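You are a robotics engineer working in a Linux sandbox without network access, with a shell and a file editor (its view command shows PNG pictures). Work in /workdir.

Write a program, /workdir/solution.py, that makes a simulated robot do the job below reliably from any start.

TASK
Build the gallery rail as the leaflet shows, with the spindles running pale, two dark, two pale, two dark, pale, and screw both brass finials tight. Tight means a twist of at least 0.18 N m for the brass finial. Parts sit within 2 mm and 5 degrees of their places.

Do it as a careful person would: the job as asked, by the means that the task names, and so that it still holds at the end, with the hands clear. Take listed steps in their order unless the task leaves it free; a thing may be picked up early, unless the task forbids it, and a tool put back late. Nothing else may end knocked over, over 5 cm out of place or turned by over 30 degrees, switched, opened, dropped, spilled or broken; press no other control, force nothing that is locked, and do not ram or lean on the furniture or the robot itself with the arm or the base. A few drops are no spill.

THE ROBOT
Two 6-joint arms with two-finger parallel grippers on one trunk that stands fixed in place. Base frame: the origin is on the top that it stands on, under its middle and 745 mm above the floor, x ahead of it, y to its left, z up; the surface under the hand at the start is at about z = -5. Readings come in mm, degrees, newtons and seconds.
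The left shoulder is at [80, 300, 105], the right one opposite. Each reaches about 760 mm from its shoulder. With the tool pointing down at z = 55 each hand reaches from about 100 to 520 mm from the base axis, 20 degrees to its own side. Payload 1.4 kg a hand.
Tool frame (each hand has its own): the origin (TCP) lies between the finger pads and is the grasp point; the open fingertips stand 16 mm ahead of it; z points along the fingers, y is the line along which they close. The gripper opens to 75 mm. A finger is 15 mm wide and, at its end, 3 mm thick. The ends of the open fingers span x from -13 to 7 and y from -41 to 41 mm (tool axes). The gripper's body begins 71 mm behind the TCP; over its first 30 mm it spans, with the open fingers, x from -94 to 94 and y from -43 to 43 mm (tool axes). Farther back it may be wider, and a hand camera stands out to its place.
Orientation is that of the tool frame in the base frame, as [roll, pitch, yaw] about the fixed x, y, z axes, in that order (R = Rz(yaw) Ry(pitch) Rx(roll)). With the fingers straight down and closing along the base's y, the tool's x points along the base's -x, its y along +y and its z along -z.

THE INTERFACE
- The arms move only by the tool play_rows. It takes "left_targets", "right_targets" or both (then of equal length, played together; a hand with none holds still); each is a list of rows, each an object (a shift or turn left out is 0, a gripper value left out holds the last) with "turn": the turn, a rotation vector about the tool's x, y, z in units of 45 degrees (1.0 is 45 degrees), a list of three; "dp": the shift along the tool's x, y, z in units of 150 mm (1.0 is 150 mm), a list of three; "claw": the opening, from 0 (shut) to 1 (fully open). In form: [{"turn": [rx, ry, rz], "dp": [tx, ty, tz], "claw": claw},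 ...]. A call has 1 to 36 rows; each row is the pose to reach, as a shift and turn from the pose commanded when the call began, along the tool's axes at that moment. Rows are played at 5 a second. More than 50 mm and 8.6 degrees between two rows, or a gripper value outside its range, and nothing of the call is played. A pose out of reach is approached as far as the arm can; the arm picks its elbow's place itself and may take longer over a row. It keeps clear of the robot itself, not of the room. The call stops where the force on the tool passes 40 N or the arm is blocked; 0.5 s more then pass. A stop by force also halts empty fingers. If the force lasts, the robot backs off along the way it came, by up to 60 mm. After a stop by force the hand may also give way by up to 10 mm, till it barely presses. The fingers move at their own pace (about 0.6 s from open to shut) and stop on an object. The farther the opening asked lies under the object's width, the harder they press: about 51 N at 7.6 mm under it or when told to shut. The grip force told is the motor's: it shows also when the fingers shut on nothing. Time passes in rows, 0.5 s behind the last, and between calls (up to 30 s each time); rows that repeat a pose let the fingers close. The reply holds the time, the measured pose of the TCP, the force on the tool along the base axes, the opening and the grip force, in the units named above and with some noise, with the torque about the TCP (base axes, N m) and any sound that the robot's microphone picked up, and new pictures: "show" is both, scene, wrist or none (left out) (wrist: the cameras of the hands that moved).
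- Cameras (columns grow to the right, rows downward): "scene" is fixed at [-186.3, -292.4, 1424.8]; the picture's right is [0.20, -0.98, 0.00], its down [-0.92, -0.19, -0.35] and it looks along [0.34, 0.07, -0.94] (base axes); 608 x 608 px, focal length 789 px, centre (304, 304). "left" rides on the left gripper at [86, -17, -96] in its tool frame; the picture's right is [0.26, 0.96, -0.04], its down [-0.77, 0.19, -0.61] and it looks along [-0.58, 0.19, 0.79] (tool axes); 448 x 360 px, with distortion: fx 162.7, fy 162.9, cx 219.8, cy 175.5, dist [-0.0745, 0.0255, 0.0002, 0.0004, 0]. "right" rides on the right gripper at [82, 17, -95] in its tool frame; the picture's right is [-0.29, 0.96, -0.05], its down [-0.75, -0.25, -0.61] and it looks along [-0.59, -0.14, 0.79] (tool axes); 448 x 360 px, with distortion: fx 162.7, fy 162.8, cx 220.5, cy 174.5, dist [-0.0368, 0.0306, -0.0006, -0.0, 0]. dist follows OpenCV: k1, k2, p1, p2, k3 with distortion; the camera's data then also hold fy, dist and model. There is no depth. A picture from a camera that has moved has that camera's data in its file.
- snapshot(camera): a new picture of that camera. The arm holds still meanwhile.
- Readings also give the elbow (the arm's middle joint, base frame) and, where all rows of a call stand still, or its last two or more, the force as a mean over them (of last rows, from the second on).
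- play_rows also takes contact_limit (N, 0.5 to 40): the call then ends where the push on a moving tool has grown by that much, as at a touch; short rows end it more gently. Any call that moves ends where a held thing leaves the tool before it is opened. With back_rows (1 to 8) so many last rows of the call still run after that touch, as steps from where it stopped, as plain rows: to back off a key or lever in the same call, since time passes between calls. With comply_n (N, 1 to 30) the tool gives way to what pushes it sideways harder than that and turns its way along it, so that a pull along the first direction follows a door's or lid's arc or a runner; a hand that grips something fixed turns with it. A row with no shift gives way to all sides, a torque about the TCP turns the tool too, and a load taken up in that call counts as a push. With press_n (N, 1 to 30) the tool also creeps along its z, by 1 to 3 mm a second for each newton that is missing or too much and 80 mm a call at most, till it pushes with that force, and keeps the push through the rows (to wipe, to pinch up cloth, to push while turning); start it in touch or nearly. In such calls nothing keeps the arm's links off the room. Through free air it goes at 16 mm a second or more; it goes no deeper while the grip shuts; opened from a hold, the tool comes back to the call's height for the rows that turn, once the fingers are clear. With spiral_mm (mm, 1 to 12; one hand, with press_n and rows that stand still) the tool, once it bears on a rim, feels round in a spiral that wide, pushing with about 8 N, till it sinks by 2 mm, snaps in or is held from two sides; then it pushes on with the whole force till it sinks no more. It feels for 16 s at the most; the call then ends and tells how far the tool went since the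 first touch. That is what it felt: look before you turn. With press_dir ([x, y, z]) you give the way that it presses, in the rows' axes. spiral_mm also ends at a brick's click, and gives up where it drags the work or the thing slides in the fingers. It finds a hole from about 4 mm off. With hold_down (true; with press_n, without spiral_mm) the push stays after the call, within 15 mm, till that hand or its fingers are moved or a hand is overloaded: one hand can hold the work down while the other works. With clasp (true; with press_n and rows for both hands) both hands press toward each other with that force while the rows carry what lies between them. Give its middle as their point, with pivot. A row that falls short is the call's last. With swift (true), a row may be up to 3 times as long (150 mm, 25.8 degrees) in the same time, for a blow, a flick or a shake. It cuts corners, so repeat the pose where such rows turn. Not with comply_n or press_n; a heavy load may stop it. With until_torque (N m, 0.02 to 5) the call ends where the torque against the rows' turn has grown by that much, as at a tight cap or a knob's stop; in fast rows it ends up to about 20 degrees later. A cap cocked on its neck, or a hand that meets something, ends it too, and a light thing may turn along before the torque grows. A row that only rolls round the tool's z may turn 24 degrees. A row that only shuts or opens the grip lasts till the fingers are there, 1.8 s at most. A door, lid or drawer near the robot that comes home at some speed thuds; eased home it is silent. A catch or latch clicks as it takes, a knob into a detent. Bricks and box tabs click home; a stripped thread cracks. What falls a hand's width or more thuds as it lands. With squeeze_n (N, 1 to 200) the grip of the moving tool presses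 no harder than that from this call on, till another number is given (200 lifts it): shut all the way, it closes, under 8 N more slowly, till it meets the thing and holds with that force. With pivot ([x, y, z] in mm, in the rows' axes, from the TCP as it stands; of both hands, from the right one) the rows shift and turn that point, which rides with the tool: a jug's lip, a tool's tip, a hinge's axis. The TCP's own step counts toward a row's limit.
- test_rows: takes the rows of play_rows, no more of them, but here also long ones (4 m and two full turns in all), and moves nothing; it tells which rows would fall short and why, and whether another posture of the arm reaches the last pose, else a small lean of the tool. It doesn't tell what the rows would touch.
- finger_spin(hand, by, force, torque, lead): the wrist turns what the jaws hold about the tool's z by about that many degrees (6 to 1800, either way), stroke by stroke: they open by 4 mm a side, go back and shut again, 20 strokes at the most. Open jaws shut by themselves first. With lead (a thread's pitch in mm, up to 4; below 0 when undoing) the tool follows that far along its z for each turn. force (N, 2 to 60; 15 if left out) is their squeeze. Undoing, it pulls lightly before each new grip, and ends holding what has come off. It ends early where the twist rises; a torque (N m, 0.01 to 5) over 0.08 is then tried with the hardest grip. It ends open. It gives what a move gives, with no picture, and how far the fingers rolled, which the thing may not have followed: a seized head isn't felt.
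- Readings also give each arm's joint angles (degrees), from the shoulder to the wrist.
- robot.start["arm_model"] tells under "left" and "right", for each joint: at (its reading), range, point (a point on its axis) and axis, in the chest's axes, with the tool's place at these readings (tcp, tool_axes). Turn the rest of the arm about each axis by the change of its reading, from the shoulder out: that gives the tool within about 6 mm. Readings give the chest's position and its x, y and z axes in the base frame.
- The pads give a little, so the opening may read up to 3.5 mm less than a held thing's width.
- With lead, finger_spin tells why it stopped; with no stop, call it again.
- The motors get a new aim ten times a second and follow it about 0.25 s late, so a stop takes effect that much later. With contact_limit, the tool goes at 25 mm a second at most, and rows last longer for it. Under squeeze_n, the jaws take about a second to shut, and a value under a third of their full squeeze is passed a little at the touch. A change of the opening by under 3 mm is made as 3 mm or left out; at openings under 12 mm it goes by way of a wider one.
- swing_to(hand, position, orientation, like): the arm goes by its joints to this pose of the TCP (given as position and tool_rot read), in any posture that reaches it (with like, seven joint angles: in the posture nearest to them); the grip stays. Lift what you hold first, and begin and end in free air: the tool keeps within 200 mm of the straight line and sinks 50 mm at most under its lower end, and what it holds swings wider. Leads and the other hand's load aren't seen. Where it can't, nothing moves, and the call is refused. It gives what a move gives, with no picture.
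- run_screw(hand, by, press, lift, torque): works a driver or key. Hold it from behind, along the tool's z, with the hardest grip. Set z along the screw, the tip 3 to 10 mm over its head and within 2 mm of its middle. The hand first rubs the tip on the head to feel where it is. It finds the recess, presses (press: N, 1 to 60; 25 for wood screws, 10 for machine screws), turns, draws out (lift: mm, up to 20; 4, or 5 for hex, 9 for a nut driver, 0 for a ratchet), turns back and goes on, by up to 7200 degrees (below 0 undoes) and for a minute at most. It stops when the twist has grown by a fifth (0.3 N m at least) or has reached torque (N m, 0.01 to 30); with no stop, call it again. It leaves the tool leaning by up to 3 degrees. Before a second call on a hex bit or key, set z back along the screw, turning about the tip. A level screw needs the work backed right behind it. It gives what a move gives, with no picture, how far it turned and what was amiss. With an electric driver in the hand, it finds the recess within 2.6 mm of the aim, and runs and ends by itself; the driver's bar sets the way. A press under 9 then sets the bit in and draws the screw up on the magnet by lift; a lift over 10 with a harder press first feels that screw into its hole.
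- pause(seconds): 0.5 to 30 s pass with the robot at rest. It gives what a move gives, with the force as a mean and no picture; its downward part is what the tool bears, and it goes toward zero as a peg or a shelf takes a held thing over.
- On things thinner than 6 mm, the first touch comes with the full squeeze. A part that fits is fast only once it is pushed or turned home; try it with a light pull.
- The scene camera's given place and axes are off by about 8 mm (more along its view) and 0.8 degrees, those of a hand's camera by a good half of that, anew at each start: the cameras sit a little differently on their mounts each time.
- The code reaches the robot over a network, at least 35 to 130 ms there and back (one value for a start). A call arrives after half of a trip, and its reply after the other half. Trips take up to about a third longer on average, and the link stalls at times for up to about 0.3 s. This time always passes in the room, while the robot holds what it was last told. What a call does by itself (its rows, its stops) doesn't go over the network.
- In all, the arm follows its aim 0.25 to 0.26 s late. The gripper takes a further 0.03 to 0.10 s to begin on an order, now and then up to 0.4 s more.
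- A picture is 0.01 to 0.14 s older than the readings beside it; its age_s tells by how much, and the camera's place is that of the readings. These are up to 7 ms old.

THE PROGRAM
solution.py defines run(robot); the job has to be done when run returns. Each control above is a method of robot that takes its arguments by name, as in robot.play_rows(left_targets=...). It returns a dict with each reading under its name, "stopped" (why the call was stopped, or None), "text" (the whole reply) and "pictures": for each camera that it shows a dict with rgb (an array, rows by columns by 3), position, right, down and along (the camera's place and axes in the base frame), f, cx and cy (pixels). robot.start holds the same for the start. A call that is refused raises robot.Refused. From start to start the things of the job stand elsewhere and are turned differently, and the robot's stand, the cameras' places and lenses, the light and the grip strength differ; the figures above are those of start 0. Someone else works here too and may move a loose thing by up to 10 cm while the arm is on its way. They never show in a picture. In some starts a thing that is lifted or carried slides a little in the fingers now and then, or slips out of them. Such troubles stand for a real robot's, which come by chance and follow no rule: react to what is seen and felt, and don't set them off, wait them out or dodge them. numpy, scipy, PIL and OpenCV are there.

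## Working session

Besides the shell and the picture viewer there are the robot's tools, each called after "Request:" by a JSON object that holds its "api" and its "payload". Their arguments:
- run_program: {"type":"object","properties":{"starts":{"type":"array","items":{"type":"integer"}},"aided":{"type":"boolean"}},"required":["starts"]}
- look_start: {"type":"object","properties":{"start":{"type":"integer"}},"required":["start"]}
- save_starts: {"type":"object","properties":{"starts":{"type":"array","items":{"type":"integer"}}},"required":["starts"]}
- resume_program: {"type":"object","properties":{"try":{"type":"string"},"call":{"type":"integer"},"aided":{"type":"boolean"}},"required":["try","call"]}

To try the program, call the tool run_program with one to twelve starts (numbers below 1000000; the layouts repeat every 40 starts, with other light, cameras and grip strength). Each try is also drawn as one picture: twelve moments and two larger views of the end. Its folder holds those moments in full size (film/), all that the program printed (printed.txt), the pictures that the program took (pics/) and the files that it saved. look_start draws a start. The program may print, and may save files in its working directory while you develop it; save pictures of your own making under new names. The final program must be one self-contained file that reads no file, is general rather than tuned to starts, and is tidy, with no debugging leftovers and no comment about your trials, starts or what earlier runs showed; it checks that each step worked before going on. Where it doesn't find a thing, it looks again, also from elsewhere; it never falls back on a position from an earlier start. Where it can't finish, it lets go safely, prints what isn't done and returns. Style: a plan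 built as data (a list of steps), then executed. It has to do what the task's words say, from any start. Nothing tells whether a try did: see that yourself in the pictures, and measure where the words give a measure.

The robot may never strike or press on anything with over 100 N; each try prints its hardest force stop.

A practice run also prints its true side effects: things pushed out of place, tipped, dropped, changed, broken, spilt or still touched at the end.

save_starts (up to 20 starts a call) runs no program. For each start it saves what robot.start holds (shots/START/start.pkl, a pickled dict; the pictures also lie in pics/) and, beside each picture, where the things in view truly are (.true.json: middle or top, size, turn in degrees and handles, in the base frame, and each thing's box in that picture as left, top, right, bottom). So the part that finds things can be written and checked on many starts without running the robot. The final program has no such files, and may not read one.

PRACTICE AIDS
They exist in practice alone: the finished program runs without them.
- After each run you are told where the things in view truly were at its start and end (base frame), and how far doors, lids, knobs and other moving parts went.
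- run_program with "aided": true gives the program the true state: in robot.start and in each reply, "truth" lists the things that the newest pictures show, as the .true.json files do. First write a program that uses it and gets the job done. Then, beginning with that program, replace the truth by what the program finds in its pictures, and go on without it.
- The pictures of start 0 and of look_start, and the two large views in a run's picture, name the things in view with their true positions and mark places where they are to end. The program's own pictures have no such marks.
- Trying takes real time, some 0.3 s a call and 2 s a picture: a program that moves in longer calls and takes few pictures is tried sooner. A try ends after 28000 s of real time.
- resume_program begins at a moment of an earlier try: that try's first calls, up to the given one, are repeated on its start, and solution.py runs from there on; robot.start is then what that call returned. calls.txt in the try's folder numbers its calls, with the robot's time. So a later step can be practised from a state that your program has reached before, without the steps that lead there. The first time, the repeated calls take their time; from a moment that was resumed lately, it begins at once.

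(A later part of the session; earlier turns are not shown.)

```bash
cd /workdir && cat src/a_head.py src/d_shapes.py src/i_survey.py
```

```text
"""Builds the gallery rail with two arms.

The clamped board is the reference for everything: each hand picture that shows it refines a
model of the arms' errors, and every part is found by fitting its known shape to pictures, both
where it lies and while it is held.  Lengths are in mm, angles in degrees, poses are 4 x 4.
"""
import itertools
from contextlib import contextmanager, suppress
from dataclasses import dataclass, replace
from functools import lru_cache, reduce
from typing import Callable

import cv2
import numpy as np
from scipy import ndimage
from scipy.linalg import block_diag
from scipy.spatial import ConvexHull
from scipy.spatial.distance import cdist
from scipy.spatial.transform import Rotation


# ----------------------------------------------------------------------------- the things of the job

def creases(pieces, rounded):
    """Points strewn along the pieces' edges, the edges' directions, and the normals of the two faces at each."""
    edges = []
    for hull, corner in itertools.product(map(ConvexHull, pieces), range(3)):
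        start, end = (hull.points[hull.simplices[:, corner - back]] for back in (1, 2))
        edges.append([start, end - start, hull.equations[:, :3], hull.equations[hull.neighbors[:, corner], :3]])
    starts, ways, one, other = np.concatenate(edges, 1)
    lengths = np.cumsum((np.abs(ways[:, 2]) if rounded else norm(ways)) * (angle_between(one, other) > 1))
    numbers = np.arange(400 if rounded else 80) + 0.5
    chosen = np.searchsorted(lengths, numbers / len(numbers) * lengths[-1])
    return starts[chosen] + ways[chosen] * (numbers[:, None] * 0.618 % 1), unit(ways[chosen]), one[chosen], other[chosen]


@dataclass(eq=False)
class Shape:
    """A kind of thing.  Its frame stands on the middle of its foot, with z along its axis."""
    name: str
    colour: str                 # which of a view's colour maps shows it
    pieces: list                # corner points of its convex pieces
    boxes: list                 # what a hand must keep clear of
    stances: list               # how it can rest, as its frame in a level frame on the table
    twins: np.ndarray           # the turns that leave it looking the same
    marks: tuple = ()           # rims of holes: points, the ways into the holes, the faces they are in

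    def __post_init__(self):
        corners = np.vstack(self.pieces)
        self.bounds = box(corners.min(0), corners.max(0))
        self.middle, self.size = origin(self.bounds.frame), 2 * self.bounds.half
        count = 40 + int(self.size.max() / 4)
        rim = self.bounds.along_edges(count)
        self.around = self.middle + rim + np.sign(rim) * (np.abs(rim) == self.bounds.half) * self.depths(count)
        rim = self.bounds.along_edges(count)
        nearest = corners[norm(rim[:, None] + self.middle - corners).argmin(1)] - self.middle
        rim = rim if len(self.pieces) == 1 else nearest
        self.inside = self.middle + np.sign(rim) * np.maximum(np.abs(rim) - self.depths(count), 0)
        radius = max(self.size.min() / 2, 3)
        tip = self.bounds.half * (self.size == self.size.max()) * (1 - radius / self.size.max())
        self.balls = ball_row(self.middle - tip, self.middle + tip, np.median(self.bounds.half) * 1.15,
                              int(self.size.max() / radius / 1.5) + 1)
        self.creases = creases(self.pieces, rounded=len(self.pieces[0]) > 8)

    def depths(self, count):
        """Distances from the surface for probes, from close to it to as far as suits the size."""
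        return np.geomspace(2, 4 + np.median(self.size) / 4, count)[:, None]

    def busy_parts(self):
        """Convex pieces that cover the edges which it shows; of large things, the faces stay free."""
        if self.size.max() < 150 or len(self.pieces) > 1:
            return self.pieces
        return [self.pieces[0][[corner, corner | bit, corner]] for corner in range(8) for bit in (1, 2, 4) if not corner & bit]


@dataclass(eq=False)
class Thing:
    shape: Shape
    frame: np.ndarray
    label: str = ""
    wear: np.ndarray = 0.0      # added costs of the grips that have been used on it
    turned: float = 0.0         # how far it has been screwed down
    doubtful: bool = False      # it may not be where the frame says
    stray: bool = False         # it has fallen onto something, and its pose is only roughly known
    mistaken: tuple = ()        # places where it was taken to have fallen
    misfits: int = 0            # how often it did not go all the way into a seat
    false_alarms: int = 0       # how often it was missed and then found in the same place

    def least_share(self):
        """How much of its outline has to show for it to count as seen."""
        return (0.62 if self.shape is FINIAL else 0.5) * 0.75 ** self.false_alarms

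    def boxes(self):
        return [part.moved(self.frame) for part in self.shape.boxes]

    def middle(self):
        return origin(self.frame @ shift(self.shape.middle))

    def probes(self):
        return place(self.frame, self.shape.inside)

    def contents(self):
        return [Thing(SPINDLE, self.frame @ shift(hole)) for hole in BLOCK_HOLES if self.shape is SPINDLE_BLOCK]


def circle(count):
    return rotation(np.arange(count)[:, None] * 360 / count * UP)[:, :, 0]


def turned(*sections):
    """Convex pieces of a turned part, each from its heights and radii."""
    return [np.vstack([circle(20) * radius + height * UP for height, radius in section]) for section in sections]


def upright(width, depth, bottom, top):
    return box((-width / 2, -depth / 2, bottom), (width / 2, depth / 2, top))


def spins(count):
    return turn(UP, np.arange(count) * 360 / count)


def lying(length, radius):
    return shift((-length / 2, 0, radius)) @ turn(Y, 90)


def rail_stance(roll):
    """The rail on the table, rolled about its length by a multiple of a right angle."""
    return shift((13 if roll % 180 else 8) * UP) @ turn(X, roll) @ shift(-8 * UP)


def rims(centres, radius, face, square=False):
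    """Marks for round or square holes in a face that looks up (1) or down (-1)."""
    ways = np.repeat(circle(4), 2, 0) if square else circle(8)
    along = np.cross(ways, UP) * np.resize([0.45, -0.45], 8)[:, None] * square
    points = np.vstack([centre + (ways + along) * radius for centre in np.array(centres, float)])
    return points, np.tile(-ways, (len(centres), 1)), np.tile(face * UP, (len(points), 1))


def brim(width, height):
    """Marks where the sides of a square post meet its top."""
    faces = np.repeat(circle(4), 5, 0)
    points = width * (faces / 2 + np.cross(faces, UP) * np.resize(np.linspace(-1, 1, 5) / 3, 20)[:, None])
    return points + height * UP, np.tile(UP, (20, 1)), faces


def boxy(name, colour, boxes, stances, twins, *marks):
    return Shape(name, colour, [part.corners() for part in boxes], boxes, stances, twins,
                 tuple(np.vstack(column) for column in zip(*marks)))


AS_IS = np.eye(4)
HOLES = [np.array([40.0 * number - 140, 0, 0]) for number in range(8)]
RODS = [np.array([-180.0, 0, 0]), np.array([180.0, 0, 0])]
BOARD_THICKNESS, ROD_TOP, POST_HEIGHT, RAIL_THICKNESS = 28.0, 87.0, 60.0, 16.0
TABLE, SPINDLE_TENON, TOP_TENON, POST_TENON = -BOARD_THICKNESS, 15.0, 8.0, 17.0
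PARTS_TOP = TABLE + 92          # no loose part stands higher
LEAD_IN, PITCH = 5.0, 1.0       # how far a finial slips over its rod unturned, and how far a turn takes it
BLOCK_HOLES = [np.array([x, y, 24 - SPINDLE_TENON]) for x in (-25.0, 25.0) for y in (-66, -22, 22, 66)]

BOARD = boxy("board", "warm", [box((-215, -25, -BOARD_THICKNESS), (215, 85, 0))], [], spins(1))
BOARD_TOP = boxy("board top", "warm", [box((-215, -25, -0.01), (215, 85, 0))], [], spins(1),
                 rims(HOLES, 4.2, 1), rims(RODS, 8.2, 1, square=True))
CLAMPS = boxy("clamps", "any", [upright(66, 32, -BOARD_THICKNESS, 18).moved(shift((x, 67, 0))) for x in (-231, 231)],
              [], spins(1))
ROD = Shape("rod", "any", turned([(0, 2.9), (ROD_TOP, 2.9)]), [upright(6, 6, 0, ROD_TOP)], [], spins(1))
SPINDLE = Shape("spindle", "any",
                turned([(0, 2.6), (1.5, 4), (15, 4)], [(15, 8), (21.5, 8), (24, 5)],
                       [(24, 4.8), (30, 7.3), (35, 8), (42, 7.2), (57, 4.6)], [(57, 5.5), (60, 5.5)],
                       [(60, 7), (75, 7)], [(75, 4), (81.5, 4), (83, 2.6)]),
                [upright(8, 8, 0, 83), upright(15, 15, 15, 75)], [lying(83, 8)], spins(24))
POST = boxy("post", "warm", [upright(24, 24, POST_TENON, 77), upright(16, 16, 0, POST_TENON)],
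            [AS_IS, lying(77, 12), shift(77 * UP) @ turn(X, 180)], spins(4), brim(24, 77))
RAIL = boxy("rail", "warm", [upright(400, 26, 0, RAIL_THICKNESS)], [AS_IS], spins(2),
            rims([rod + RAIL_THICKNESS * UP for rod in RODS], 3.5, 1))
FINIAL = Shape("finial", "warm",
               turned([(0.6, 10.5), (3.2, 10.5), (5.6, 7)], [(5.6, 6.8), (10, 6.8)],
                      [(10, 6.8), (13.5, 10.6), (17.5, 12.2), (25.5, 12.2), (30, 10.4), (33.6, 6.6), (37.4, 0.6)]),
               [upright(22, 22, 0, 36)], [lying(38, 13), AS_IS, shift(34 * UP) @ turn(X, 180)], spins(24))
FALLEN = {RAIL: replace(RAIL, stances=[rail_stance(roll) for roll in (0, 90, 180, 270)]),
          SPINDLE: replace(SPINDLE, stances=SPINDLE.stances + [AS_IS, shift(83 * UP) @ turn(X, 180)])}
GALLERY = boxy("gallery", "warm", [upright(400, 26, 0, POST_HEIGHT + RAIL_THICKNESS)], [], spins(1))
SPINDLE_BLOCK = boxy("spindle block", "any", [upright(90, 176, 0, 24)], [AS_IS], spins(2))
POST_BLOCK = boxy("post block", "dark", [upright(110, 60, 0, 24)],
                  [AS_IS, shift((0, 12, 30)) @ turn(X, 90), lying(24, 55)], spins(2))
LEAFLET = boxy("leaflet", "bright", [upright(420, 4, 0, 304)], [turn(X, -30)], spins(1))
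LEAFLET.boxes.append(box((-210, 0, 0), (210, 195, 6)).moved(turn(X, 30)))

# ----------------------------------------------------------------------------- finding things

LOOKOUT = np.array([0.0, -20, 100, 84, 90, 0])
SWINGS, WIDER_SWINGS = (0, 55, -55), (80, 28, -28, -80)
WORK_AREA = np.array([[-120.0, -900], [850, 900]])
RESTING = looseness((0.5, 0.5, 10), (10, 10, 2))


def lookout(swing):
    return LOOKOUT + swing * np.eye(6)[0]


def sweep(bench, swings=SWINGS):
    """Pictures all round each arm, from close above its own foot; the arms end parked."""
    views = []
    for arm in bench.arms:
        for swing in swings:
            arm.travel(lookout(swing), FULL_OPENING)
            views.append(arm.look())
        arm.park()
    return views


def overview(bench):
    """The scene camera's picture, set right by the board."""
    picture = bench.robot.snapshot(camera="scene")["pictures"]["scene"]
    view = View(picture, bench.base() @ camera_pose(picture))
    bench.blank_robot(view)
    if bench.board_found:
        slopes = difference(AS_IS, view.frame @ inverse(nudged(view.frame, np.eye(6) * 0.01))).T / 0.01
        doubt = slopes @ np.linalg.inv(looseness(0.8, 9)) @ slopes.T
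        view.frame = inverse(align(view, doubt, bench.but(*bench.all_of(BOARD))).frame) @ view.frame
    seen(view)  # dev
    bench.scene = view
    return view


def on_table(bench, spots):
    """Those of the spots that lie around the board or within the table's edges, as the scene camera shows them."""
    table = ndimage.grey_opening(bench.scene.colour_map("any", bench.things) <= 0, 9)
    shown = bench.scene.look_up(ndimage.grey_closing(table, 75), bench.scene.project(spots[:, :3]))
    return spots[shown | (BOARD.bounds.distance(spots[:, :3]) < 170)]


def strewn(bench, count):
    """Random spots (x, y, z, heading) at the table's height before the robot."""
    spots = RANDOM.uniform([*WORK_AREA[0], 0, -180], [*WORK_AREA[1], 0, 180], (count, 4))
    spots[:, :2], spots[:, 2] = place(bench.base(), spots[:, :3])[:, :2], TABLE
    return spots


def scattered(centre, reach, count):
    return RANDOM.uniform([-reach, -reach, 0, -180], [reach, reach, 0, 180], (count, 4)) + (*centre[:2], TABLE, 0)


def search(views, shape, known, spots):
    """The spot and stance in which the views show the shape best, and how clearly (up to 1 a view)."""
    images = [view.colour_map(shape.colour, known) for view in views]
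    spread = np.array([1, 1, 0, 0]) * np.median(shape.size) / 4 + [2, 2, 0, 1200 / shape.size.max()]
    found = []
    for stance in shape.stances:
        def score(spots):
            return sum(view.presence(image, shape, flat(spots) @ stance) for view, image in zip(views, images))

        def promise(spots):
            cores = place(flat(spots) @ stance, shape.middle + (shape.inside[:8] - shape.middle) / 2)
            return sum(view.look_up(image, view.project(cores)).mean(-1) for view, image in zip(views, images))

        spot, clarity = climb(score, best_of(promise, spots, len(spots) // 25 + 100), spread)
        found.append((clarity, spot, stance))
    return sorted(found, key=lambda each: -each[0])


def find_board(bench, views):
    """Makes the board the frame of everything; its row of holes is on the robot's side."""
    images = [view.colour_map("warm") for view in views]
    level = BOARD_THICKNESS + TABLE_HEIGHT

    def presence(spots):
        return np.array([view.presence(image, BOARD, bench.base() @ flat(spots)) for view, image in zip(views, images)])

    spot, clarity = climb(lambda spots: presence(spots).sum(0),
                          RANDOM.uniform([100, -500, level, -180], [600, 500, level, 0], (6000, 4)), [20, 20, 0, 6])
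    trace("board", spot, clarity)  # dev
    if clarity < 0.6:
        return
    order = np.argsort(-presence([spot])[:, 0])
    bench.calibration.expect_board(spot)
    bench.things = [Thing(BOARD, AS_IS), Thing(CLAMPS, AS_IS)] + [Thing(ROD, shift(rod)) for rod in RODS]
    for view in (views[index] for index in order):
        if view.arm:
            view.arm.trim = np.zeros(6)
            view.arm.sight_board(view)
    bench.board_found = bool(bench.calibration.sightings)


def viewpoints(arm, room, target, distances, lean=22, count=2500):
    """Free postures in which the hand's camera faces a point; with the tool's poses and the camera's places."""
    leans = RANDOM.normal(size=(count, 3)) * (lean, lean, 0)
    tools = pose(rotation(leans)) @ turn(UP, RANDOM.uniform(-180, 180, count)) @ TOOL_DOWN
    rays = unit(RANDOM.uniform([-0.55, -0.7, 1], [0.55, -0.2, 1], (count, 3))) * RANDOM.uniform(*distances, (count, 1))
    tools = shift(target - origin(tools @ arm.field.frame @ shift(rays))) @ tools
    postures, eyes = arm.posture(tools), origin(tools @ arm.field.frame)
    good = in_range(postures, 4) & (angle_between(eyes - target, UP) < 35 + lean)
    good &= np.cumsum(good) <= 600
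    if good.any():
        good[good] = room.clearance(arm.true(postures[good])) > 1.5 * TRAVEL_GAP
    return postures[good], tools[good], eyes[good]


def share_in_sight(arm, tools, points, things, balls):
    """How many of the points the hand's camera shows at each tool pose, past its fingers, the things and the balls."""
    eyes = origin(tools @ arm.field.frame)[:, None]
    shown = ~arm.field.hidden(place(inverse(tools), points), [])
    for part in (part for thing in things for part in thing.boxes()):
        shown &= part.entry(eyes, points - eyes, margin=1) > 0.98
    centres = balls[:, :3] - eyes
    along = unit(points - eyes) @ np.swapaxes(centres, 1, 2)
    nearest = np.clip(along, 0, 0.96 * norm(points - eyes)[..., None])
    return (shown & (norm(centres)[:, None] ** 2 + nearest * (nearest - 2 * along) > (balls[:, 3] + 4) ** 2).all(-1)).mean(-1)


def board_in_sight(arm, tools, balls):
    return share_in_sight(arm, tools, BOARD_TOP.inside[::3], arm.bench.but(*arm.bench.all_of(BOARD)), balls)


def board_views(bench, arm, count=6):
    """Pictures of the board, rather from above, in postures that differ as much as they can."""
    views, room = [], arm.room(FULL_OPENING)
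    for _ in range(count):
        choices = [viewpoints(arm, room, point + 20 * Y, (210, 340), count=1500) for point in (RODS[0] * 0.7, 0 * X, RODS[1] * 0.7)]
        postures, tools, eyes = map(np.concatenate, zip(*choices))
        if not len(postures):
            break
        earlier = np.array([each.joints for each in bench.calibration.sightings if each.side == arm.side] + [LOOKOUT])
        novelty = cdist(postures * (1, 1, 1, 1, 1.5, 0.7), earlier * (1, 1, 1, 1, 1.5, 0.7)).min(1)
        novelty *= np.minimum(board_in_sight(arm, tools, room.robot), 0.5) / 0.5 * unit(eyes * (0, 1, 1) - 30 * Y)[:, 2]
        arm.travel(postures[(novelty - effort(arm.joints, postures) / 40).argmax()])
        views.append(arm.look())
    return views


def learn_errors(bench, arm, views):
    """Fits an arm's errors to its pictures of the board, beginning with the one that makes them agree best."""
    calibration, tries = bench.calibration, [(0, [])]
    proven = [sighting for sighting in calibration.sightings if sighting.side in calibration.proven]
    for first in range(len(views)):
        calibration.rest_on(proven)
        for view in views[first:] + views[:first] + views:
            arm.trim = np.zeros(6)
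            arm.sight_board(view)
        tries.append((sum(sorted(view.anchored for view in views)[-5:]) / 5, calibration.sightings))
        trace("agreement", tries[-1][0])  # dev
        if tries[-1][0] > 0.94:
            break
    agreement, sightings = max(tries, key=lambda each: each[0])
    calibration.rest_on(sightings if agreement > 0.82 else proven)
    if agreement <= 0.82:
        raise Trouble(f"the {arm.name} hand's pictures of the board do not agree")
    calibration.proven.add(arm.side)


def refresh(bench, views):
    """Gives earlier hand pictures the benefit of the calibration as it now stands."""
    for view in views:
        if view.arm:
            view.arm.trim = np.zeros(6)
            view.frame = view.arm.tool(view.joints) @ bench.calibration.mount(view.arm.side)


def close_view(bench, things, earlier):
    """A picture of things from close by, from another side than the earlier ones, and with the board if it can be."""
    points = np.vstack([thing.probes() for thing in things])
    points, options = points[RANDOM.permutation(len(points))[:50]], []
    target = (points.min(0) + points.max(0)) / 2
    covers, nearest = bench.but(*things, *bench.near(target)), 160 + 0.6 * norm(points - target).max()
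    telling = things[0].frame[:3, 1:3] if things[0].shape is RAIL else np.eye(3)    # it looks alike all along its length
    for arm, distances in itertools.product(bench.arms, ((nearest, nearest + 80), (nearest + 80, nearest + 230))):
        room = replace(arm.room(FULL_OPENING), floor=PARTS_TOP)
        postures, tools, eyes = viewpoints(arm, room, target, distances)
        novelty = reduce(np.minimum, [angle_between((eyes - target) @ telling, (view.eye - target) @ telling) for view in earlier], 50)
        merit = 150 * share_in_sight(arm, tools, points, covers, room.robot) + 30 * board_in_sight(arm, tools, room.robot)
        merit += novelty - norm(eyes - target) / 5 - effort(arm.joints, postures) / 40 - effort(arm.other.joints, PARKED) / 40
        options += [(value, arm, posture) for value, posture in zip(merit, postures)]
    if not options:
        raise Trouble("no hand gets a view of that spot")
    _, arm, posture = max(options, key=lambda option: option[0])
    arm.travel(posture, FULL_OPENING)
    return arm.look()


def recognise(views, shapes, centre, reach, others):
    """The thing of one of these shapes whose outline two of the views show best near a point, if any."""
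    found = []
    for shape in shapes:
        for clarity, spot, stance in search(views, shape, others, scattered(centre, reach, 3000 + 100 * reach)):
            if clarity < 0.3 * len(views):
                continue
            standing, covers = abs(stance[2, 2]) > 0.5, others + Thing(shape, flat(spot)).contents()
            swings = ((0, 30, 60) if shape is POST else (0,)) if standing else range(0, 360, 30 if shape is FINIAL else 180)
            for swing in swings:
                fits = [fit([view], shape, flat(spot + (0, 0, 0, swing)), RESTING, covers, (6, 4, 3, 2, 2), stance) for view in views]
                fits = sorted(fits, key=lambda each: -each.share * min(each.matched, 40))[:2]
                apart = norm(origin(fits[0].frame) - origin(fits[1].frame))
                merit = np.mean([each.share * min(each.matched / 12, 1) for each in fits]) + clarity / len(views) / 2 - apart / 100
                found.append((merit, Thing(shape, levelled(fits[0].frame) @ stance)))
                trace("   ?", shape.name, round(stance[2, 2]), swing, clarity, [(f.matched, f.share) for f in fits], apart, merit)  # dev
    return max(found, key=lambda each: each[0], default=(0, None))


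def examine(bench, guess, shapes, views):
    """What close pictures, which are added to the views, show at the place of a guess."""
    close = []
    for enough in (np.inf, 1.05, 0.95, 0.85):
        with bench.imagined(added=[guess]):
            close.append(close_view(bench, [guess], close))
        views.append(close[-1])
        if len(close) > 1:
            merit, thing = recognise(close, shapes, guess.middle(), 40, bench.things)
            if merit > enough:
                return thing
            if merit < 0.4 + 0.08 * len(close):
                break
    return None


def levelled(frame):
    return flat([*origin(frame)[:2], TABLE, heading(frame)])


def find(bench, views, shapes, around=None):
    """A thing of one of these shapes that is not yet known: picks a likely spot, then looks at it closely."""
    mistaken = []
    for _ in range(4):
        spots = on_table(bench, strewn(bench, 100000) if around is None else scattered(around, 160, 15000))
        for spot in mistaken:
            spots = spots[norm(spots[:, :2] - spot[:2]) > 70]
        if not len(spots):
            break
        clarity, spot, stance, shape = max((search(views, shape, bench.things, spots)[0] + (shape,) for shape in shapes),
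                                           key=lambda each: each[0])
        trace("candidate", shape.name, clarity, place(bench.calibration.board(), [spot[:3]])[0])  # dev
        if clarity < 0.5:
            break
        with suppress(Trouble):
            if thing := examine(bench, Thing(shape, flat(spot) @ stance), shapes, views):
                trace("found", thing.shape.name, place(bench.calibration.board(), [thing.middle()])[0], thing.frame[2, 2], true_place(bench, thing.shape, thing.frame))  # dev
                return thing
        mistaken.append(spot)
    return None


def sketch(bench, views, shape):
    """Enters a large thing where the views show it best, without a closer look."""
    spots = strewn(bench, 60000) if shape is LEAFLET else on_table(bench, strewn(bench, 60000))
    clarity, spot, stance = search(views, shape, bench.but(*bench.all_of(shape)), spots)[0]
    trace("sketch", shape.name, clarity, place(bench.calibration.board(), [spot[:3]])[0])  # dev
    bench.things = bench.but(*bench.all_of(shape)) + [Thing(shape, flat(spot) @ stance)][:int(clarity > 0.5)]


def survey_board(bench):
    """Finds the board and learns each arm's errors by it."""
    views = bench.views
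    for swings in (SWINGS, WIDER_SWINGS):
        if not bench.board_found:
            views += sweep(bench, swings)
            find_board(bench, views + [overview(bench)])
            refresh(bench, views)
    if not bench.board_found:
        raise Trouble("the board is nowhere to be seen")
    views.append(overview(bench))
    sketch(bench, views, LEAFLET)
    for arm in bench.arms:
        if not bench.calibration.knows(arm):
            close = board_views(bench, arm)
            learn_errors(bench, arm, close)
            views += close
    refresh(bench, views)
    trace("calibration", bench.calibration.values[:4], [sum(s.side == k for s in bench.calibration.sightings) for k in (1, -1)])  # dev
    for shape in (LEAFLET, POST_BLOCK):
        sketch(bench, views, shape)


def survey_parts(bench):
    for kinds, count in (([RAIL], 1), ([SPINDLE_BLOCK], 1), ([POST, FINIAL], 2)):
        while shapes := [shape for shape in kinds if len(bench.all_of(shape)) < count]:
            thing = find(bench, bench.views, shapes)
            if not thing:
                bench.views = sweep(bench, WIDER_SWINGS) + [overview(bench)]
                raise Trouble(f"a {shapes[0].name} is still missing")
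            bench.things += [thing] + thing.contents()
    bench.floor = TABLE
```

```bash
cd /workdir && cat src/n_recovery.py src/o_plan.py shim.py
```

```text
# ----------------------------------------------------------------------------- putting things right

def dropped(bench, shape, frames):
    """The poses in which the shape, lowered from above these, first meets the table or a large flat thing."""
    points = place(frames, shape.creases[0][::len(shape.creases[0]) // 80])
    ground = np.full(points.shape[:-1], TABLE)
    for thing in bench.all_of(BOARD, CLAMPS, RAIL, SPINDLE_BLOCK, POST_BLOCK):
        for part in thing.boxes() if thing.middle()[2] < PARTS_TOP / 2 else []:
            ground = np.maximum(ground, PARTS_TOP - part.entry(points * (1, 1, 0) + PARTS_TOP * UP, -UP))
    return shift((ground - points[..., 2]).max(-1)[..., None] * UP) @ frames


def stray_pose(bench, views, thing, spots):
    """How well the views show a thing near one of the spots, on whatever it rests and however it leans, and where."""
    shape = thing.shape
    colours = [view.colour_map(shape.colour, bench.things) for view in views]
    edges = [view.edge_map(bench.things) for view in views]
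    coarse, fine = ([cv2.GaussianBlur(image, (0, 0), blur) * np.hypot(blur, 1) for image in edges] for blur in (3, 1.2))
    level, *others = (AS_IS, turn(X, 90)) if shape is RAIL else (turn(Y, 90), AS_IS, turn(X, 180))
    found, swing = [], 1200 / shape.size.max()
    for stance, lean in [(level, 1), (level, 1), (level, 0)] + [(stance, 0) for stance in others]:
        def frames(samples):
            tilts = turn(Y, samples[..., 4]) @ turn(X, samples[..., 5])
            return dropped(bench, shape, flat(samples[..., :4]) @ tilts @ stance @ shift(-shape.middle))

        def score(samples, images, colour_weight):
            poses = frames(samples)
            tried = sum(norm(samples[:, :2] - point[:2]) < 20 for point in thing.mistaken)
            return np.mean([view.likeness(image, shape, poses)
                            + colour_weight * view.look_up(colour, view.project(place(poses, shape.inside[:16]))).mean(-1)
                            for view, image, colour in zip(views, images, colours)], 0) - 0.1 * tried

        spread = np.array([5, 5, 0, swing, lean * swing / 2, lean * 10])
        samples = np.pad(spots, ((0, 0), (0, 2))) + RANDOM.normal(size=(len(spots), 6)) * spread * (1, 1, 1, 1, 2.5, 1.5)
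        sample, _ = climb(lambda each: score(each, coarse, 0.25), samples, spread, rounds=6, kept=50)
        samples = sample + RANDOM.normal(size=(1000, 6)) * spread * 0.7
        samples[:, :3] += RANDOM.normal(size=(1000, 1)) * flat(sample[:4])[:3, 0] * shape.size.max() / 12
        samples[::2, 3] += 180
        sample, merit = climb(lambda each: score(each, fine, 0.1), samples, spread / 2)
        found.append((merit - 0.06 * lean, Thing(shape, frames(sample), stray=True)))
    return max(found, key=lambda each: each[0])


def find_stray(bench, views, thing, around):
    """A thing that has fallen onto or against others near a point: looks from new sides until two looks agree."""
    spots, close = scattered(around, 230, 25000), []
    spots = spots[np.min([part.distance(spots[:, :3]) for each in bench.things for part in each.boxes()], 0) < 40]
    spots = np.vstack([spots, scattered(around, 40, 2000)])
    enough, within = (0.3, 15) if thing.shape is RAIL else (0.4, 6)
    _, guess = stray_pose(bench, views, thing, spots)
    for _ in range(5):
        with bench.imagined(added=[guess]):
            close.append(close_view(bench, [guess], close))
        before = guess.middle()
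        merit, guess = stray_pose(bench, (views + close)[-4:], thing, np.vstack([spots, scattered(before, 30, 2000)]))
        trace("stray", merit, guess.middle(), guess.frame[2, 2], true_place(bench, guess.shape, guess.frame))  # dev
        if len(close) > 1 and merit > enough and norm(guess.middle() - before) < within:
            return guess
    return None


def pitted(view, frame, covers):
    """From -1 where the underside of a rail at this pose shows no row of holes to 1 where it does; 0 out of sight."""
    points = place(frame, np.arange(-160, 160, 2)[:, None] * X)
    shown = ((unit(view.eye - points) @ frame[:3, 2] < -0.25) & ~view.hidden(points, covers)).reshape(len(HOLES), -1)
    levels = view.look_up(view.rgb[..., 0], view.project(points)).reshape(shown.shape)[shown.all(1)]
    if len(levels) < 2:
        return 0.0
    levels = np.median(levels / (np.median(levels, 1)[:, None] + 1), 0)
    trace("pitted", shown.all(1).sum(), levels.min())  # dev
    return ramp(levels.min(), 0.98, 0.86)


def close_views(bench, things, count):
    views = []
    for _ in range(count):
        views.append(close_view(bench, things, views))
    return views


def tell_underside(bench, rail):
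    """Tells by its row of holes which of two opposite faces is the rail's underside."""
    views, frames = close_views(bench, [rail], 3), (rail.frame, rail.frame @ rail_stance(180))
    rail.frame = max(frames, key=lambda frame: sum(pitted(view, frame, bench.but(rail)) for view in views))


def hand_over(giver):
    """Passes the held thing to the other hand, which takes it with an exact hold; gives that arm."""
    bench, taker, thing = giver.bench, giver.other, giver.held
    handling, count = HANDLING[thing.shape], 6000
    places = RANDOM.uniform((220, -120, 170), (430, 120, 380), (count, 3))
    frames = bench.base() @ pose(rotation(RANDOM.normal(size=(count, 3)) * 180), places) @ shift(-thing.shape.middle)
    giving, hand, choices = giver.posture(frames @ inverse(giver.grip)), move_balls(inverse(giver.grip), giver.balls()), []
    for grip in (thing.shape.twins[:, None] @ handling.holds[~handling.rough]).reshape(-1, 4, 4) @ shift(3 * UP):
        balls = move_balls(grip, taker.balls(handling.width))
        gap = (cdist(hand[:, :3], balls[:, :3]) - hand[:, 3:] - balls[:, 3]).min()
        taking = approach(taker, frames @ grip, 0)
        spare = np.minimum(joint_room(giving), joint_room(taking).min(0))
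        for index in np.argsort(-spare)[:20]:
            room = min(giver.room(load=giver.load()).clearance(giver.true(giving[[index]])).min(),
                       taker.room(FULL_OPENING).clearance(taker.true(taking[:, index])).min())
            choices.append((min(spare[index], gap - 5, room / 2) + gap / 20, giving[index], grip))
    merit, posture, grip = max(choices, key=lambda choice: choice[0])
    trace("hand over", merit, posture, grip[:3].ravel())  # dev
    if merit < 3:
        raise Trouble(f"the hands cannot pass the {thing.shape.name} on")
    giver.travel(posture)
    tool = giver.load_frame() @ grip
    taker.travel(taker.posture(tool @ shift(-STAND_OFF * UP)), FULL_OPENING, alone=False)
    taker.line(tool, 0.25, contact_limit=10)
    taker.settle(tool, 1.0, 2)
    taker.fingers(0)
    trace("taken over", taker.opening, difference(tool, taker.tool()))  # dev
    if abs(taker.opening - handling.width) > 4:
        back_off(taker, FULL_OPENING, 80)
        raise Trouble(f"the other hand did not get hold of the {thing.shape.name}")
    taker.grip = taker.first_grip = slid(taker.tool(), giver.load_frame() @ grip) @ inverse(grip)
    taker.held = thing
    back_off(giver, FULL_OPENING, 80)
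    return taker


def propped(shape, tilt):
    """A stance with the thing's axis tilted and its lowest corner on the table."""
    corners = place(turn(Y, tilt), np.vstack(shape.pieces))
    return shift((-corners[:, 0].mean(), 0, -corners[:, 2].min())) @ turn(Y, tilt)


def set_down(arm):
    """Puts what the hand holds on a free part of the table, as near to a stance of its own as the grip allows."""
    thing = arm.held
    thing.frame = arm.load_frame()
    arm.relax()
    arm.line(shift(site_of(thing).rise * UP) @ arm.tool(), 0.25, partly=True)
    for stance in FALLEN.get(thing.shape, thing.shape).stances + [propped(thing.shape, tilt) for tilt in (70, 50, 25)]:
        sites = table_sites(arm.bench, thing, [stance], 40)
        costs = [access(arm, thing, site, inverse(arm.grip)[None]).min() for site in sites]
        if np.isfinite(costs).any():
            with suppress(Trouble):
                put(arm, sites[np.argmin(costs)])
        if not arm.held:
            return
    raise Trouble(f"there is no place to put the {thing.shape.name} down")


def block_sites(bench):
    return [Site(block.frame @ shift(hole), (SPINDLE_TENON,)) for block in bench.all_of(SPINDLE_BLOCK) for hole in BLOCK_HOLES]


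def refind(bench, views, thing):
    """A thing that is not among the known ones: on the table, around its last place or anywhere, or else on others."""
    shapes = [FALLEN.get(thing.shape, thing.shape)]
    found = (find(bench, list(views), shapes, thing.middle())
             or find(bench, views + sweep(bench) + [overview(bench)], shapes)
             or find_stray(bench, views, thing, thing.middle())
             or find_stray(bench, close_views(bench, bench.all_of(BOARD), 3), thing, BOARD.middle))
    if not found:
        raise Trouble(f"the {thing.shape.name} is nowhere to be seen")
    return found


def follow_block(bench, views):
    """Finds the spindle block again, and with it the spindles that stand in it."""
    block, = bench.all_of(SPINDLE_BLOCK)
    riders = [block] + [each for each in (occupant(bench, SPINDLE, site) for site in block_sites(bench)) if each]
    with bench.imagined(without=riders):
        frames = refind(bench, views, block).frame @ SPINDLE_BLOCK.twins
    move = frames[norm(difference(block.frame, frames)[:, :3]).argmin()] @ inverse(block.frame)
    for thing in riders:
        thing.frame = move @ thing.frame


def hunt(bench, thing):
    """Looks for a thing that may not be where it is thought to be."""
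    def niches(sites):
        return [site for site in sites if norm((origin(site.frame) - origin(thing.frame))[:2]) < 15]

    before, thing.stray = thing.middle(), False
    in_block = thing.shape is SPINDLE and niches(block_sites(bench))
    if not in_block and not niches(SEATS[thing.shape]):
        thing.frame = shift((min(before[2], TABLE + 40) - before[2]) * UP) @ thing.frame
    views = close_views(bench, [thing], 2)
    if in_block:
        follow_block(bench, views)
    places = niches(SEATS[thing.shape] + block_sites(bench) * (thing.shape is SPINDLE))
    if not any(sight_seated(bench, views, thing, site.frame) for site in places):
        with bench.imagined(without=[thing]):
            found = refind(bench, views, thing)
        thing.frame, thing.stray = found.frame, found.stray
        if thing.shape is RAIL:
            tell_underside(bench, thing)
    thing.doubtful, thing.false_alarms = False, (thing.false_alarms + 1) * (norm(thing.middle() - before) < 6)
    trace("hunted", thing.shape.name, thing.middle() - before, true_place(bench, thing.shape, thing.frame))  # dev


def salvage(bench, thing):
    """Moves a thing that has fallen onto others to a free place, where it shows well."""
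    thing.doubtful, thing.mistaken = True, (*thing.mistaken, thing.middle())
    free_up(bench, thing)
    hunt(bench, thing)
    if thing.stray:
        thing.doubtful = True
        raise Trouble(f"no hand gets at the {thing.shape.name} where it has fallen")


def recover(bench):
    """Empties the hands and looks for everything whose place is in doubt."""
    for arm in bench.arms:
        if arm.held:
            set_down(arm)
    for thing in [thing for thing in bench.things if thing.doubtful]:
        hunt(bench, thing)
        if thing.stray:
            salvage(bench, thing)

# ----------------------------------------------------------------------------- the plan

PATTERN = ("pale", "dark", "dark", "pale", "pale", "dark", "dark", "pale")
ATTEMPTS = 7


def lay_finials_ready(bench):
    """Moves finials out from where the finished rail would bar the way to them."""
    for finial in bench.all_of(FINIAL):
        free_up(bench, finial)
        now = options(bench, finial, site_of(finial))
        with bench.imagined(added=[Thing(GALLERY, AS_IS)]):
            if options(bench, finial, site_of(finial)).min() <= now.min() + 3:
                continue
            arm, grip, site = route(bench, finial, now, SEATS[FINIAL][0], direct=False)
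        carry(arm, finial, grip, site)


def fit_part(bench, shape, seat, label=""):
    """Sees to it that a part of this kind sits in the seat."""
    part = occupant(bench, shape, seat)
    if part and part.label != label:
        bring(bench, part, next(site for site in block_sites(bench) if not occupant(bench, shape, site)))
    elif part:
        if height(shape, part.frame, seat.frame) > 1:
            bring(bench, part, seat)
        return
    fitted = [occupant(bench, shape, each) for each in SEATS[shape]]
    spare = [thing for thing in bench.all_of(shape) if thing.label == label
             and (thing not in fitted or shape is SPINDLE and PATTERN[fitted.index(thing)] != label)]
    there = options(bench, spare[0], seat)
    others = [options(bench, spare[0], each) for each, thing in zip(SEATS[shape], fitted) if each is not seat and not thing
              and shape is not SPINDLE]

    def cost(thing):
        here = options(bench, thing, site_of(thing)) + thing.wear
        ways = [min((here + goal).min(), here.min() + goal.min() + REGRIP, 99) for goal in [there] + others]
        return ways[0] - 0.9 * sum(ways[1:])

    bring(bench, min(spare, key=cost), seat)


def check_row(bench, steps):
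    """Looks at posts and spindles together, and does over what is not as it should be."""
    for step in steps:
        step.action(bench, *step.arguments)
    views = tell_colours(bench)
    for thing in bench.all_of(SPINDLE):
        seat = thing.frame
        thing.doubtful = not (sight_seated(bench, views, thing, seat) and thing.frame is seat)
    recover(bench)
    for step in steps:
        step.action(bench, *step.arguments)


def clear_hands(bench):
    for arm in sorted(bench.arms, key=lambda arm: arm.watched is None):
        arm.park()


@dataclass
class Step:
    text: str
    action: Callable
    arguments: tuple = ()


def make_plan():
    ends = ("left", "right")
    row = [Step(f"set the {end} post on its rod", fit_part, (POST, seat)) for end, seat in zip(ends, SEATS[POST])]
    row += [Step(f"stand a {colour} spindle in hole {number + 1}", fit_part, (SPINDLE, SEATS[SPINDLE][number], colour))
            for number, colour in enumerate(PATTERN)]
    return [Step("find the board", survey_board),
            Step("find the parts", survey_parts),
            Step("tell the pale spindles from the dark ones", tell_colours),
            Step("lay the finials within reach", lay_finials_ready),
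            *row,
            Step("check the row", check_row, (row,)),
            Step("lay the top rail on", fit_part, (RAIL, SEATS[RAIL][0])),
            *(Step(f"put the {end} finial on its rod", fit_part, (FINIAL, seat)) for end, seat in zip(ends, SEATS[FINIAL])),
            *(Step(f"screw the {end} finial tight", tighten, (seat,)) for end, seat in zip(ends, SEATS[FINIAL])),
            Step("take the hands clear", clear_hands)]


def succeeds(bench, step):
    for _ in range(ATTEMPTS):
        try:
            recover(bench)
            step.action(bench, *step.arguments)
            save_state(bench, step.text)  # dev
            return True
        except Trouble as trouble:
            print(f"Trying to {step.text}: {trouble}.")
            save_state(bench, f"TROUBLE {trouble}")  # dev
    return False


def give_up(bench):
    """Lets go of everything as gently as it can."""
    for arm in bench.arms:
        with suppress(Trouble):
            if arm.held:
                set_down(arm)
        with suppress(Trouble):
            if arm.held:
                arm.sink(origin(arm.tool())[2] - TABLE, 9)
                back_off(arm, arm.opening + FINGER_PLAY)
    with suppress(Trouble):
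        clear_hands(bench)


def execute(bench, plan):
    for number, step in enumerate(plan):
        bench.step = step.text  # dev
        if not succeeds(bench, step):
            give_up(bench)
            print("Not done: " + "; ".join(step.text for step in plan[number:]) + ".")
            return
    print("The gallery rail is built and both finials are tight.")


def run(robot):
    execute(Bench(robot), make_plan())

# ---- development harness (not part of the final program)
import re, types, pickle, time, traceback, os
np.set_printoptions(suppress=True, linewidth=220, precision=2)
_T0 = time.time(); _REC = _START = None; VIEWS = []
def trace(*a):
    f = lambda x: round(float(x), 2) if isinstance(x, (float, np.floating)) else [f(y) for y in x] if isinstance(x, (list, tuple)) else x
    line = f"[{_REC.count if _REC else 0} {_REC.clock if _REC else 0:.0f}s] " + " ".join(str(f(x)) for x in a)
    if os.environ.get('REPLAY'): print(line, flush=True)
    else: open('trace.txt', 'a').write(line + "\n")
def seen(view):
    if os.environ.get('KEEP'): VIEWS.append(view)
class Recorder:
    def __init__(s, robot):
        s.robot, s.start, s.Refused, s.log, s.count, s.clock, s.truth = robot, robot.start, robot.Refused, [], 0, 0, {}
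    def __getattr__(s, name):
        def call(**kw):
            try: r = getattr(s.robot, name)(**kw)
            except s.Refused as e:
                s.log.append((name, kw, str(e))); raise
            s.log.append((name, kw, r)); s.count += 1; s.clock = r.get('clock', s.clock)
            if r.get('truth') is not None and r.get('pictures'): s.truth = r['truth']
            return r
        return call
def truth_of(bench, name):
    out = []
    for t in _REC.truth or []:
        if name in t['name'] and ('block' in name or 'block' not in t['name']):
            out.append((place(bench.base(), [t['centre']])[0], t['tilt'], t['yaw']))
    return out
def report(reply, arm):
    for l in reply['text'].splitlines():
        if not re.match(r'(left|right)_|clock|chest|truth|taken', l) and not any(w in l for w in ('joints allow', 'as was asked', 'torque grew', 'stops so far')): trace('REPLY', l[:200])
def true_place(bench, shape, frame):
    m = origin(frame @ shift(shape.middle))
    t = min(truth_of(bench, {'rail': 'top rail'}.get(shape.name, shape.name)), key=lambda t: norm(t[0] - m), default=None)
    return 'T?' if t is None else f'T{np.round(t[0] - m, 1)}{t[1]}'
SHAPES = {k: v for k, v in list(globals().items()) if isinstance(v, Shape)}
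def save_state(bench, tag, extra=None):
    nm = {id(v): k for k, v in SHAPES.items()}; c = bench.calibration
    th = lambda t: (nm[id(t.shape)], {k: v for k, v in t.__dict__.items() if k != 'shape'})
    st = dict(things=[th(t) for t in bench.things], arms=[(a.trim, a.held and th(a.held), a.grip, a.command, a.first_grip) for a in bench.arms], extra=extra,
              cal={k: v for k, v in c.__dict__.items() if k != 'sightings'}, sightings=[tuple(x.__dict__.values()) for x in c.sightings],
              reply={k: v for k, v in bench.reply.items() if k != 'pictures'}, count=_REC.count, random=RANDOM.bit_generator.state,
              start=_START or _REC.start, scene=bench.scene and (bench.scene.picture, bench.scene.frame, bench.scene.blind),
              other={k: v for k, v in bench.__dict__.items() if k not in ('scene', 'robot', 'reply', 'arms', 'calibration', 'things', 'views')})
    if not os.environ.get('REPLAY'): pickle.dump(st, open(f'state_{_REC.count}.pkl', 'wb'))
    trace('STATE', tag, __import__('resource').getrusage(0).ru_maxrss // 1024)
def load_state(robot, path):
    st = pickle.load(open(path, 'rb')); b = Bench.__new__(Bench); b.robot, b.reply = types.SimpleNamespace(start=st['start']), st['start']; b.__dict__.update(st['other']); b.views = []
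    def th(t):
        x = Thing(SHAPES[t[0]], None); x.__dict__.update(t[1]); return x
    b.arms = [Arm(b, n) for n in SIDES]; b.things = [th(t) for t in st['things']]; b.robot, b.reply = robot, st['reply']
    global _START
    _START = st['start']; b.scene = View(*st['scene'][:2]); b.scene.blind = st['scene'][2]
    for a, (trim, held, grip, cmd, fg) in zip(b.arms, st['arms']): a.trim, a.held, a.grip, a.command, a.first_grip = trim, held and th(held), grip, cmd, fg
    b.calibration = Calibration(None); b.calibration.__dict__.update(st['cal']); b.calibration.sightings = [Sighting(*x) for x in st['sightings']]
    RANDOM.bit_generator.state = st['random']; _REC.count = st['count']
    return b, st['extra']
FITS = []; _fit = fit; _View = View.__init__
def _view_init(s, picture, *a, **k): _View(s, picture, *a, **k); s.picture = picture; s.call = _REC.count if _REC else 0
View.__init__ = _view_init
def fit(views, shape, guess, prior, others, reaches=(4, 3, 2, 2), stance=AS_IS, start=np.zeros(6)):
    r = _fit(views, shape, guess, prior, others, reaches, stance, start); nm = {id(v): k for k, v in SHAPES.items()}
    if _REC and not os.environ.get('REPLAY') and reaches != (4, 3, 3, 2):
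        FITS.append(dict(call=_REC.count, views=[(v.picture, v.frame, np.packbits(v.blind), v.call, v.slack) for v in views], shape=nm.get(id(shape)), guess=guess, prior=prior,
                         others=[(nm.get(id(t.shape)), t.frame) for t in others], reaches=reaches, stance=stance, frame=r.frame, matched=r.matched, share=r.share))
    return r
_run = run
def run(robot):
    global _REC
    _REC = Recorder(robot)
    try: _run(_REC)
    except Exception as e: trace(traceback.format_exc()); print('CRASH', repr(e)[:200])
    finally:
        trace('real', round(time.time() - _T0), 'cpu', round(time.process_time()), 'MB', __import__('resource').getrusage(0).ru_maxrss // 1024)
        if not os.environ.get('REPLAY'): pickle.dump(dict(start=robot.start, log=_REC.log, fits=FITS), open('log.pkl', 'wb'))
```

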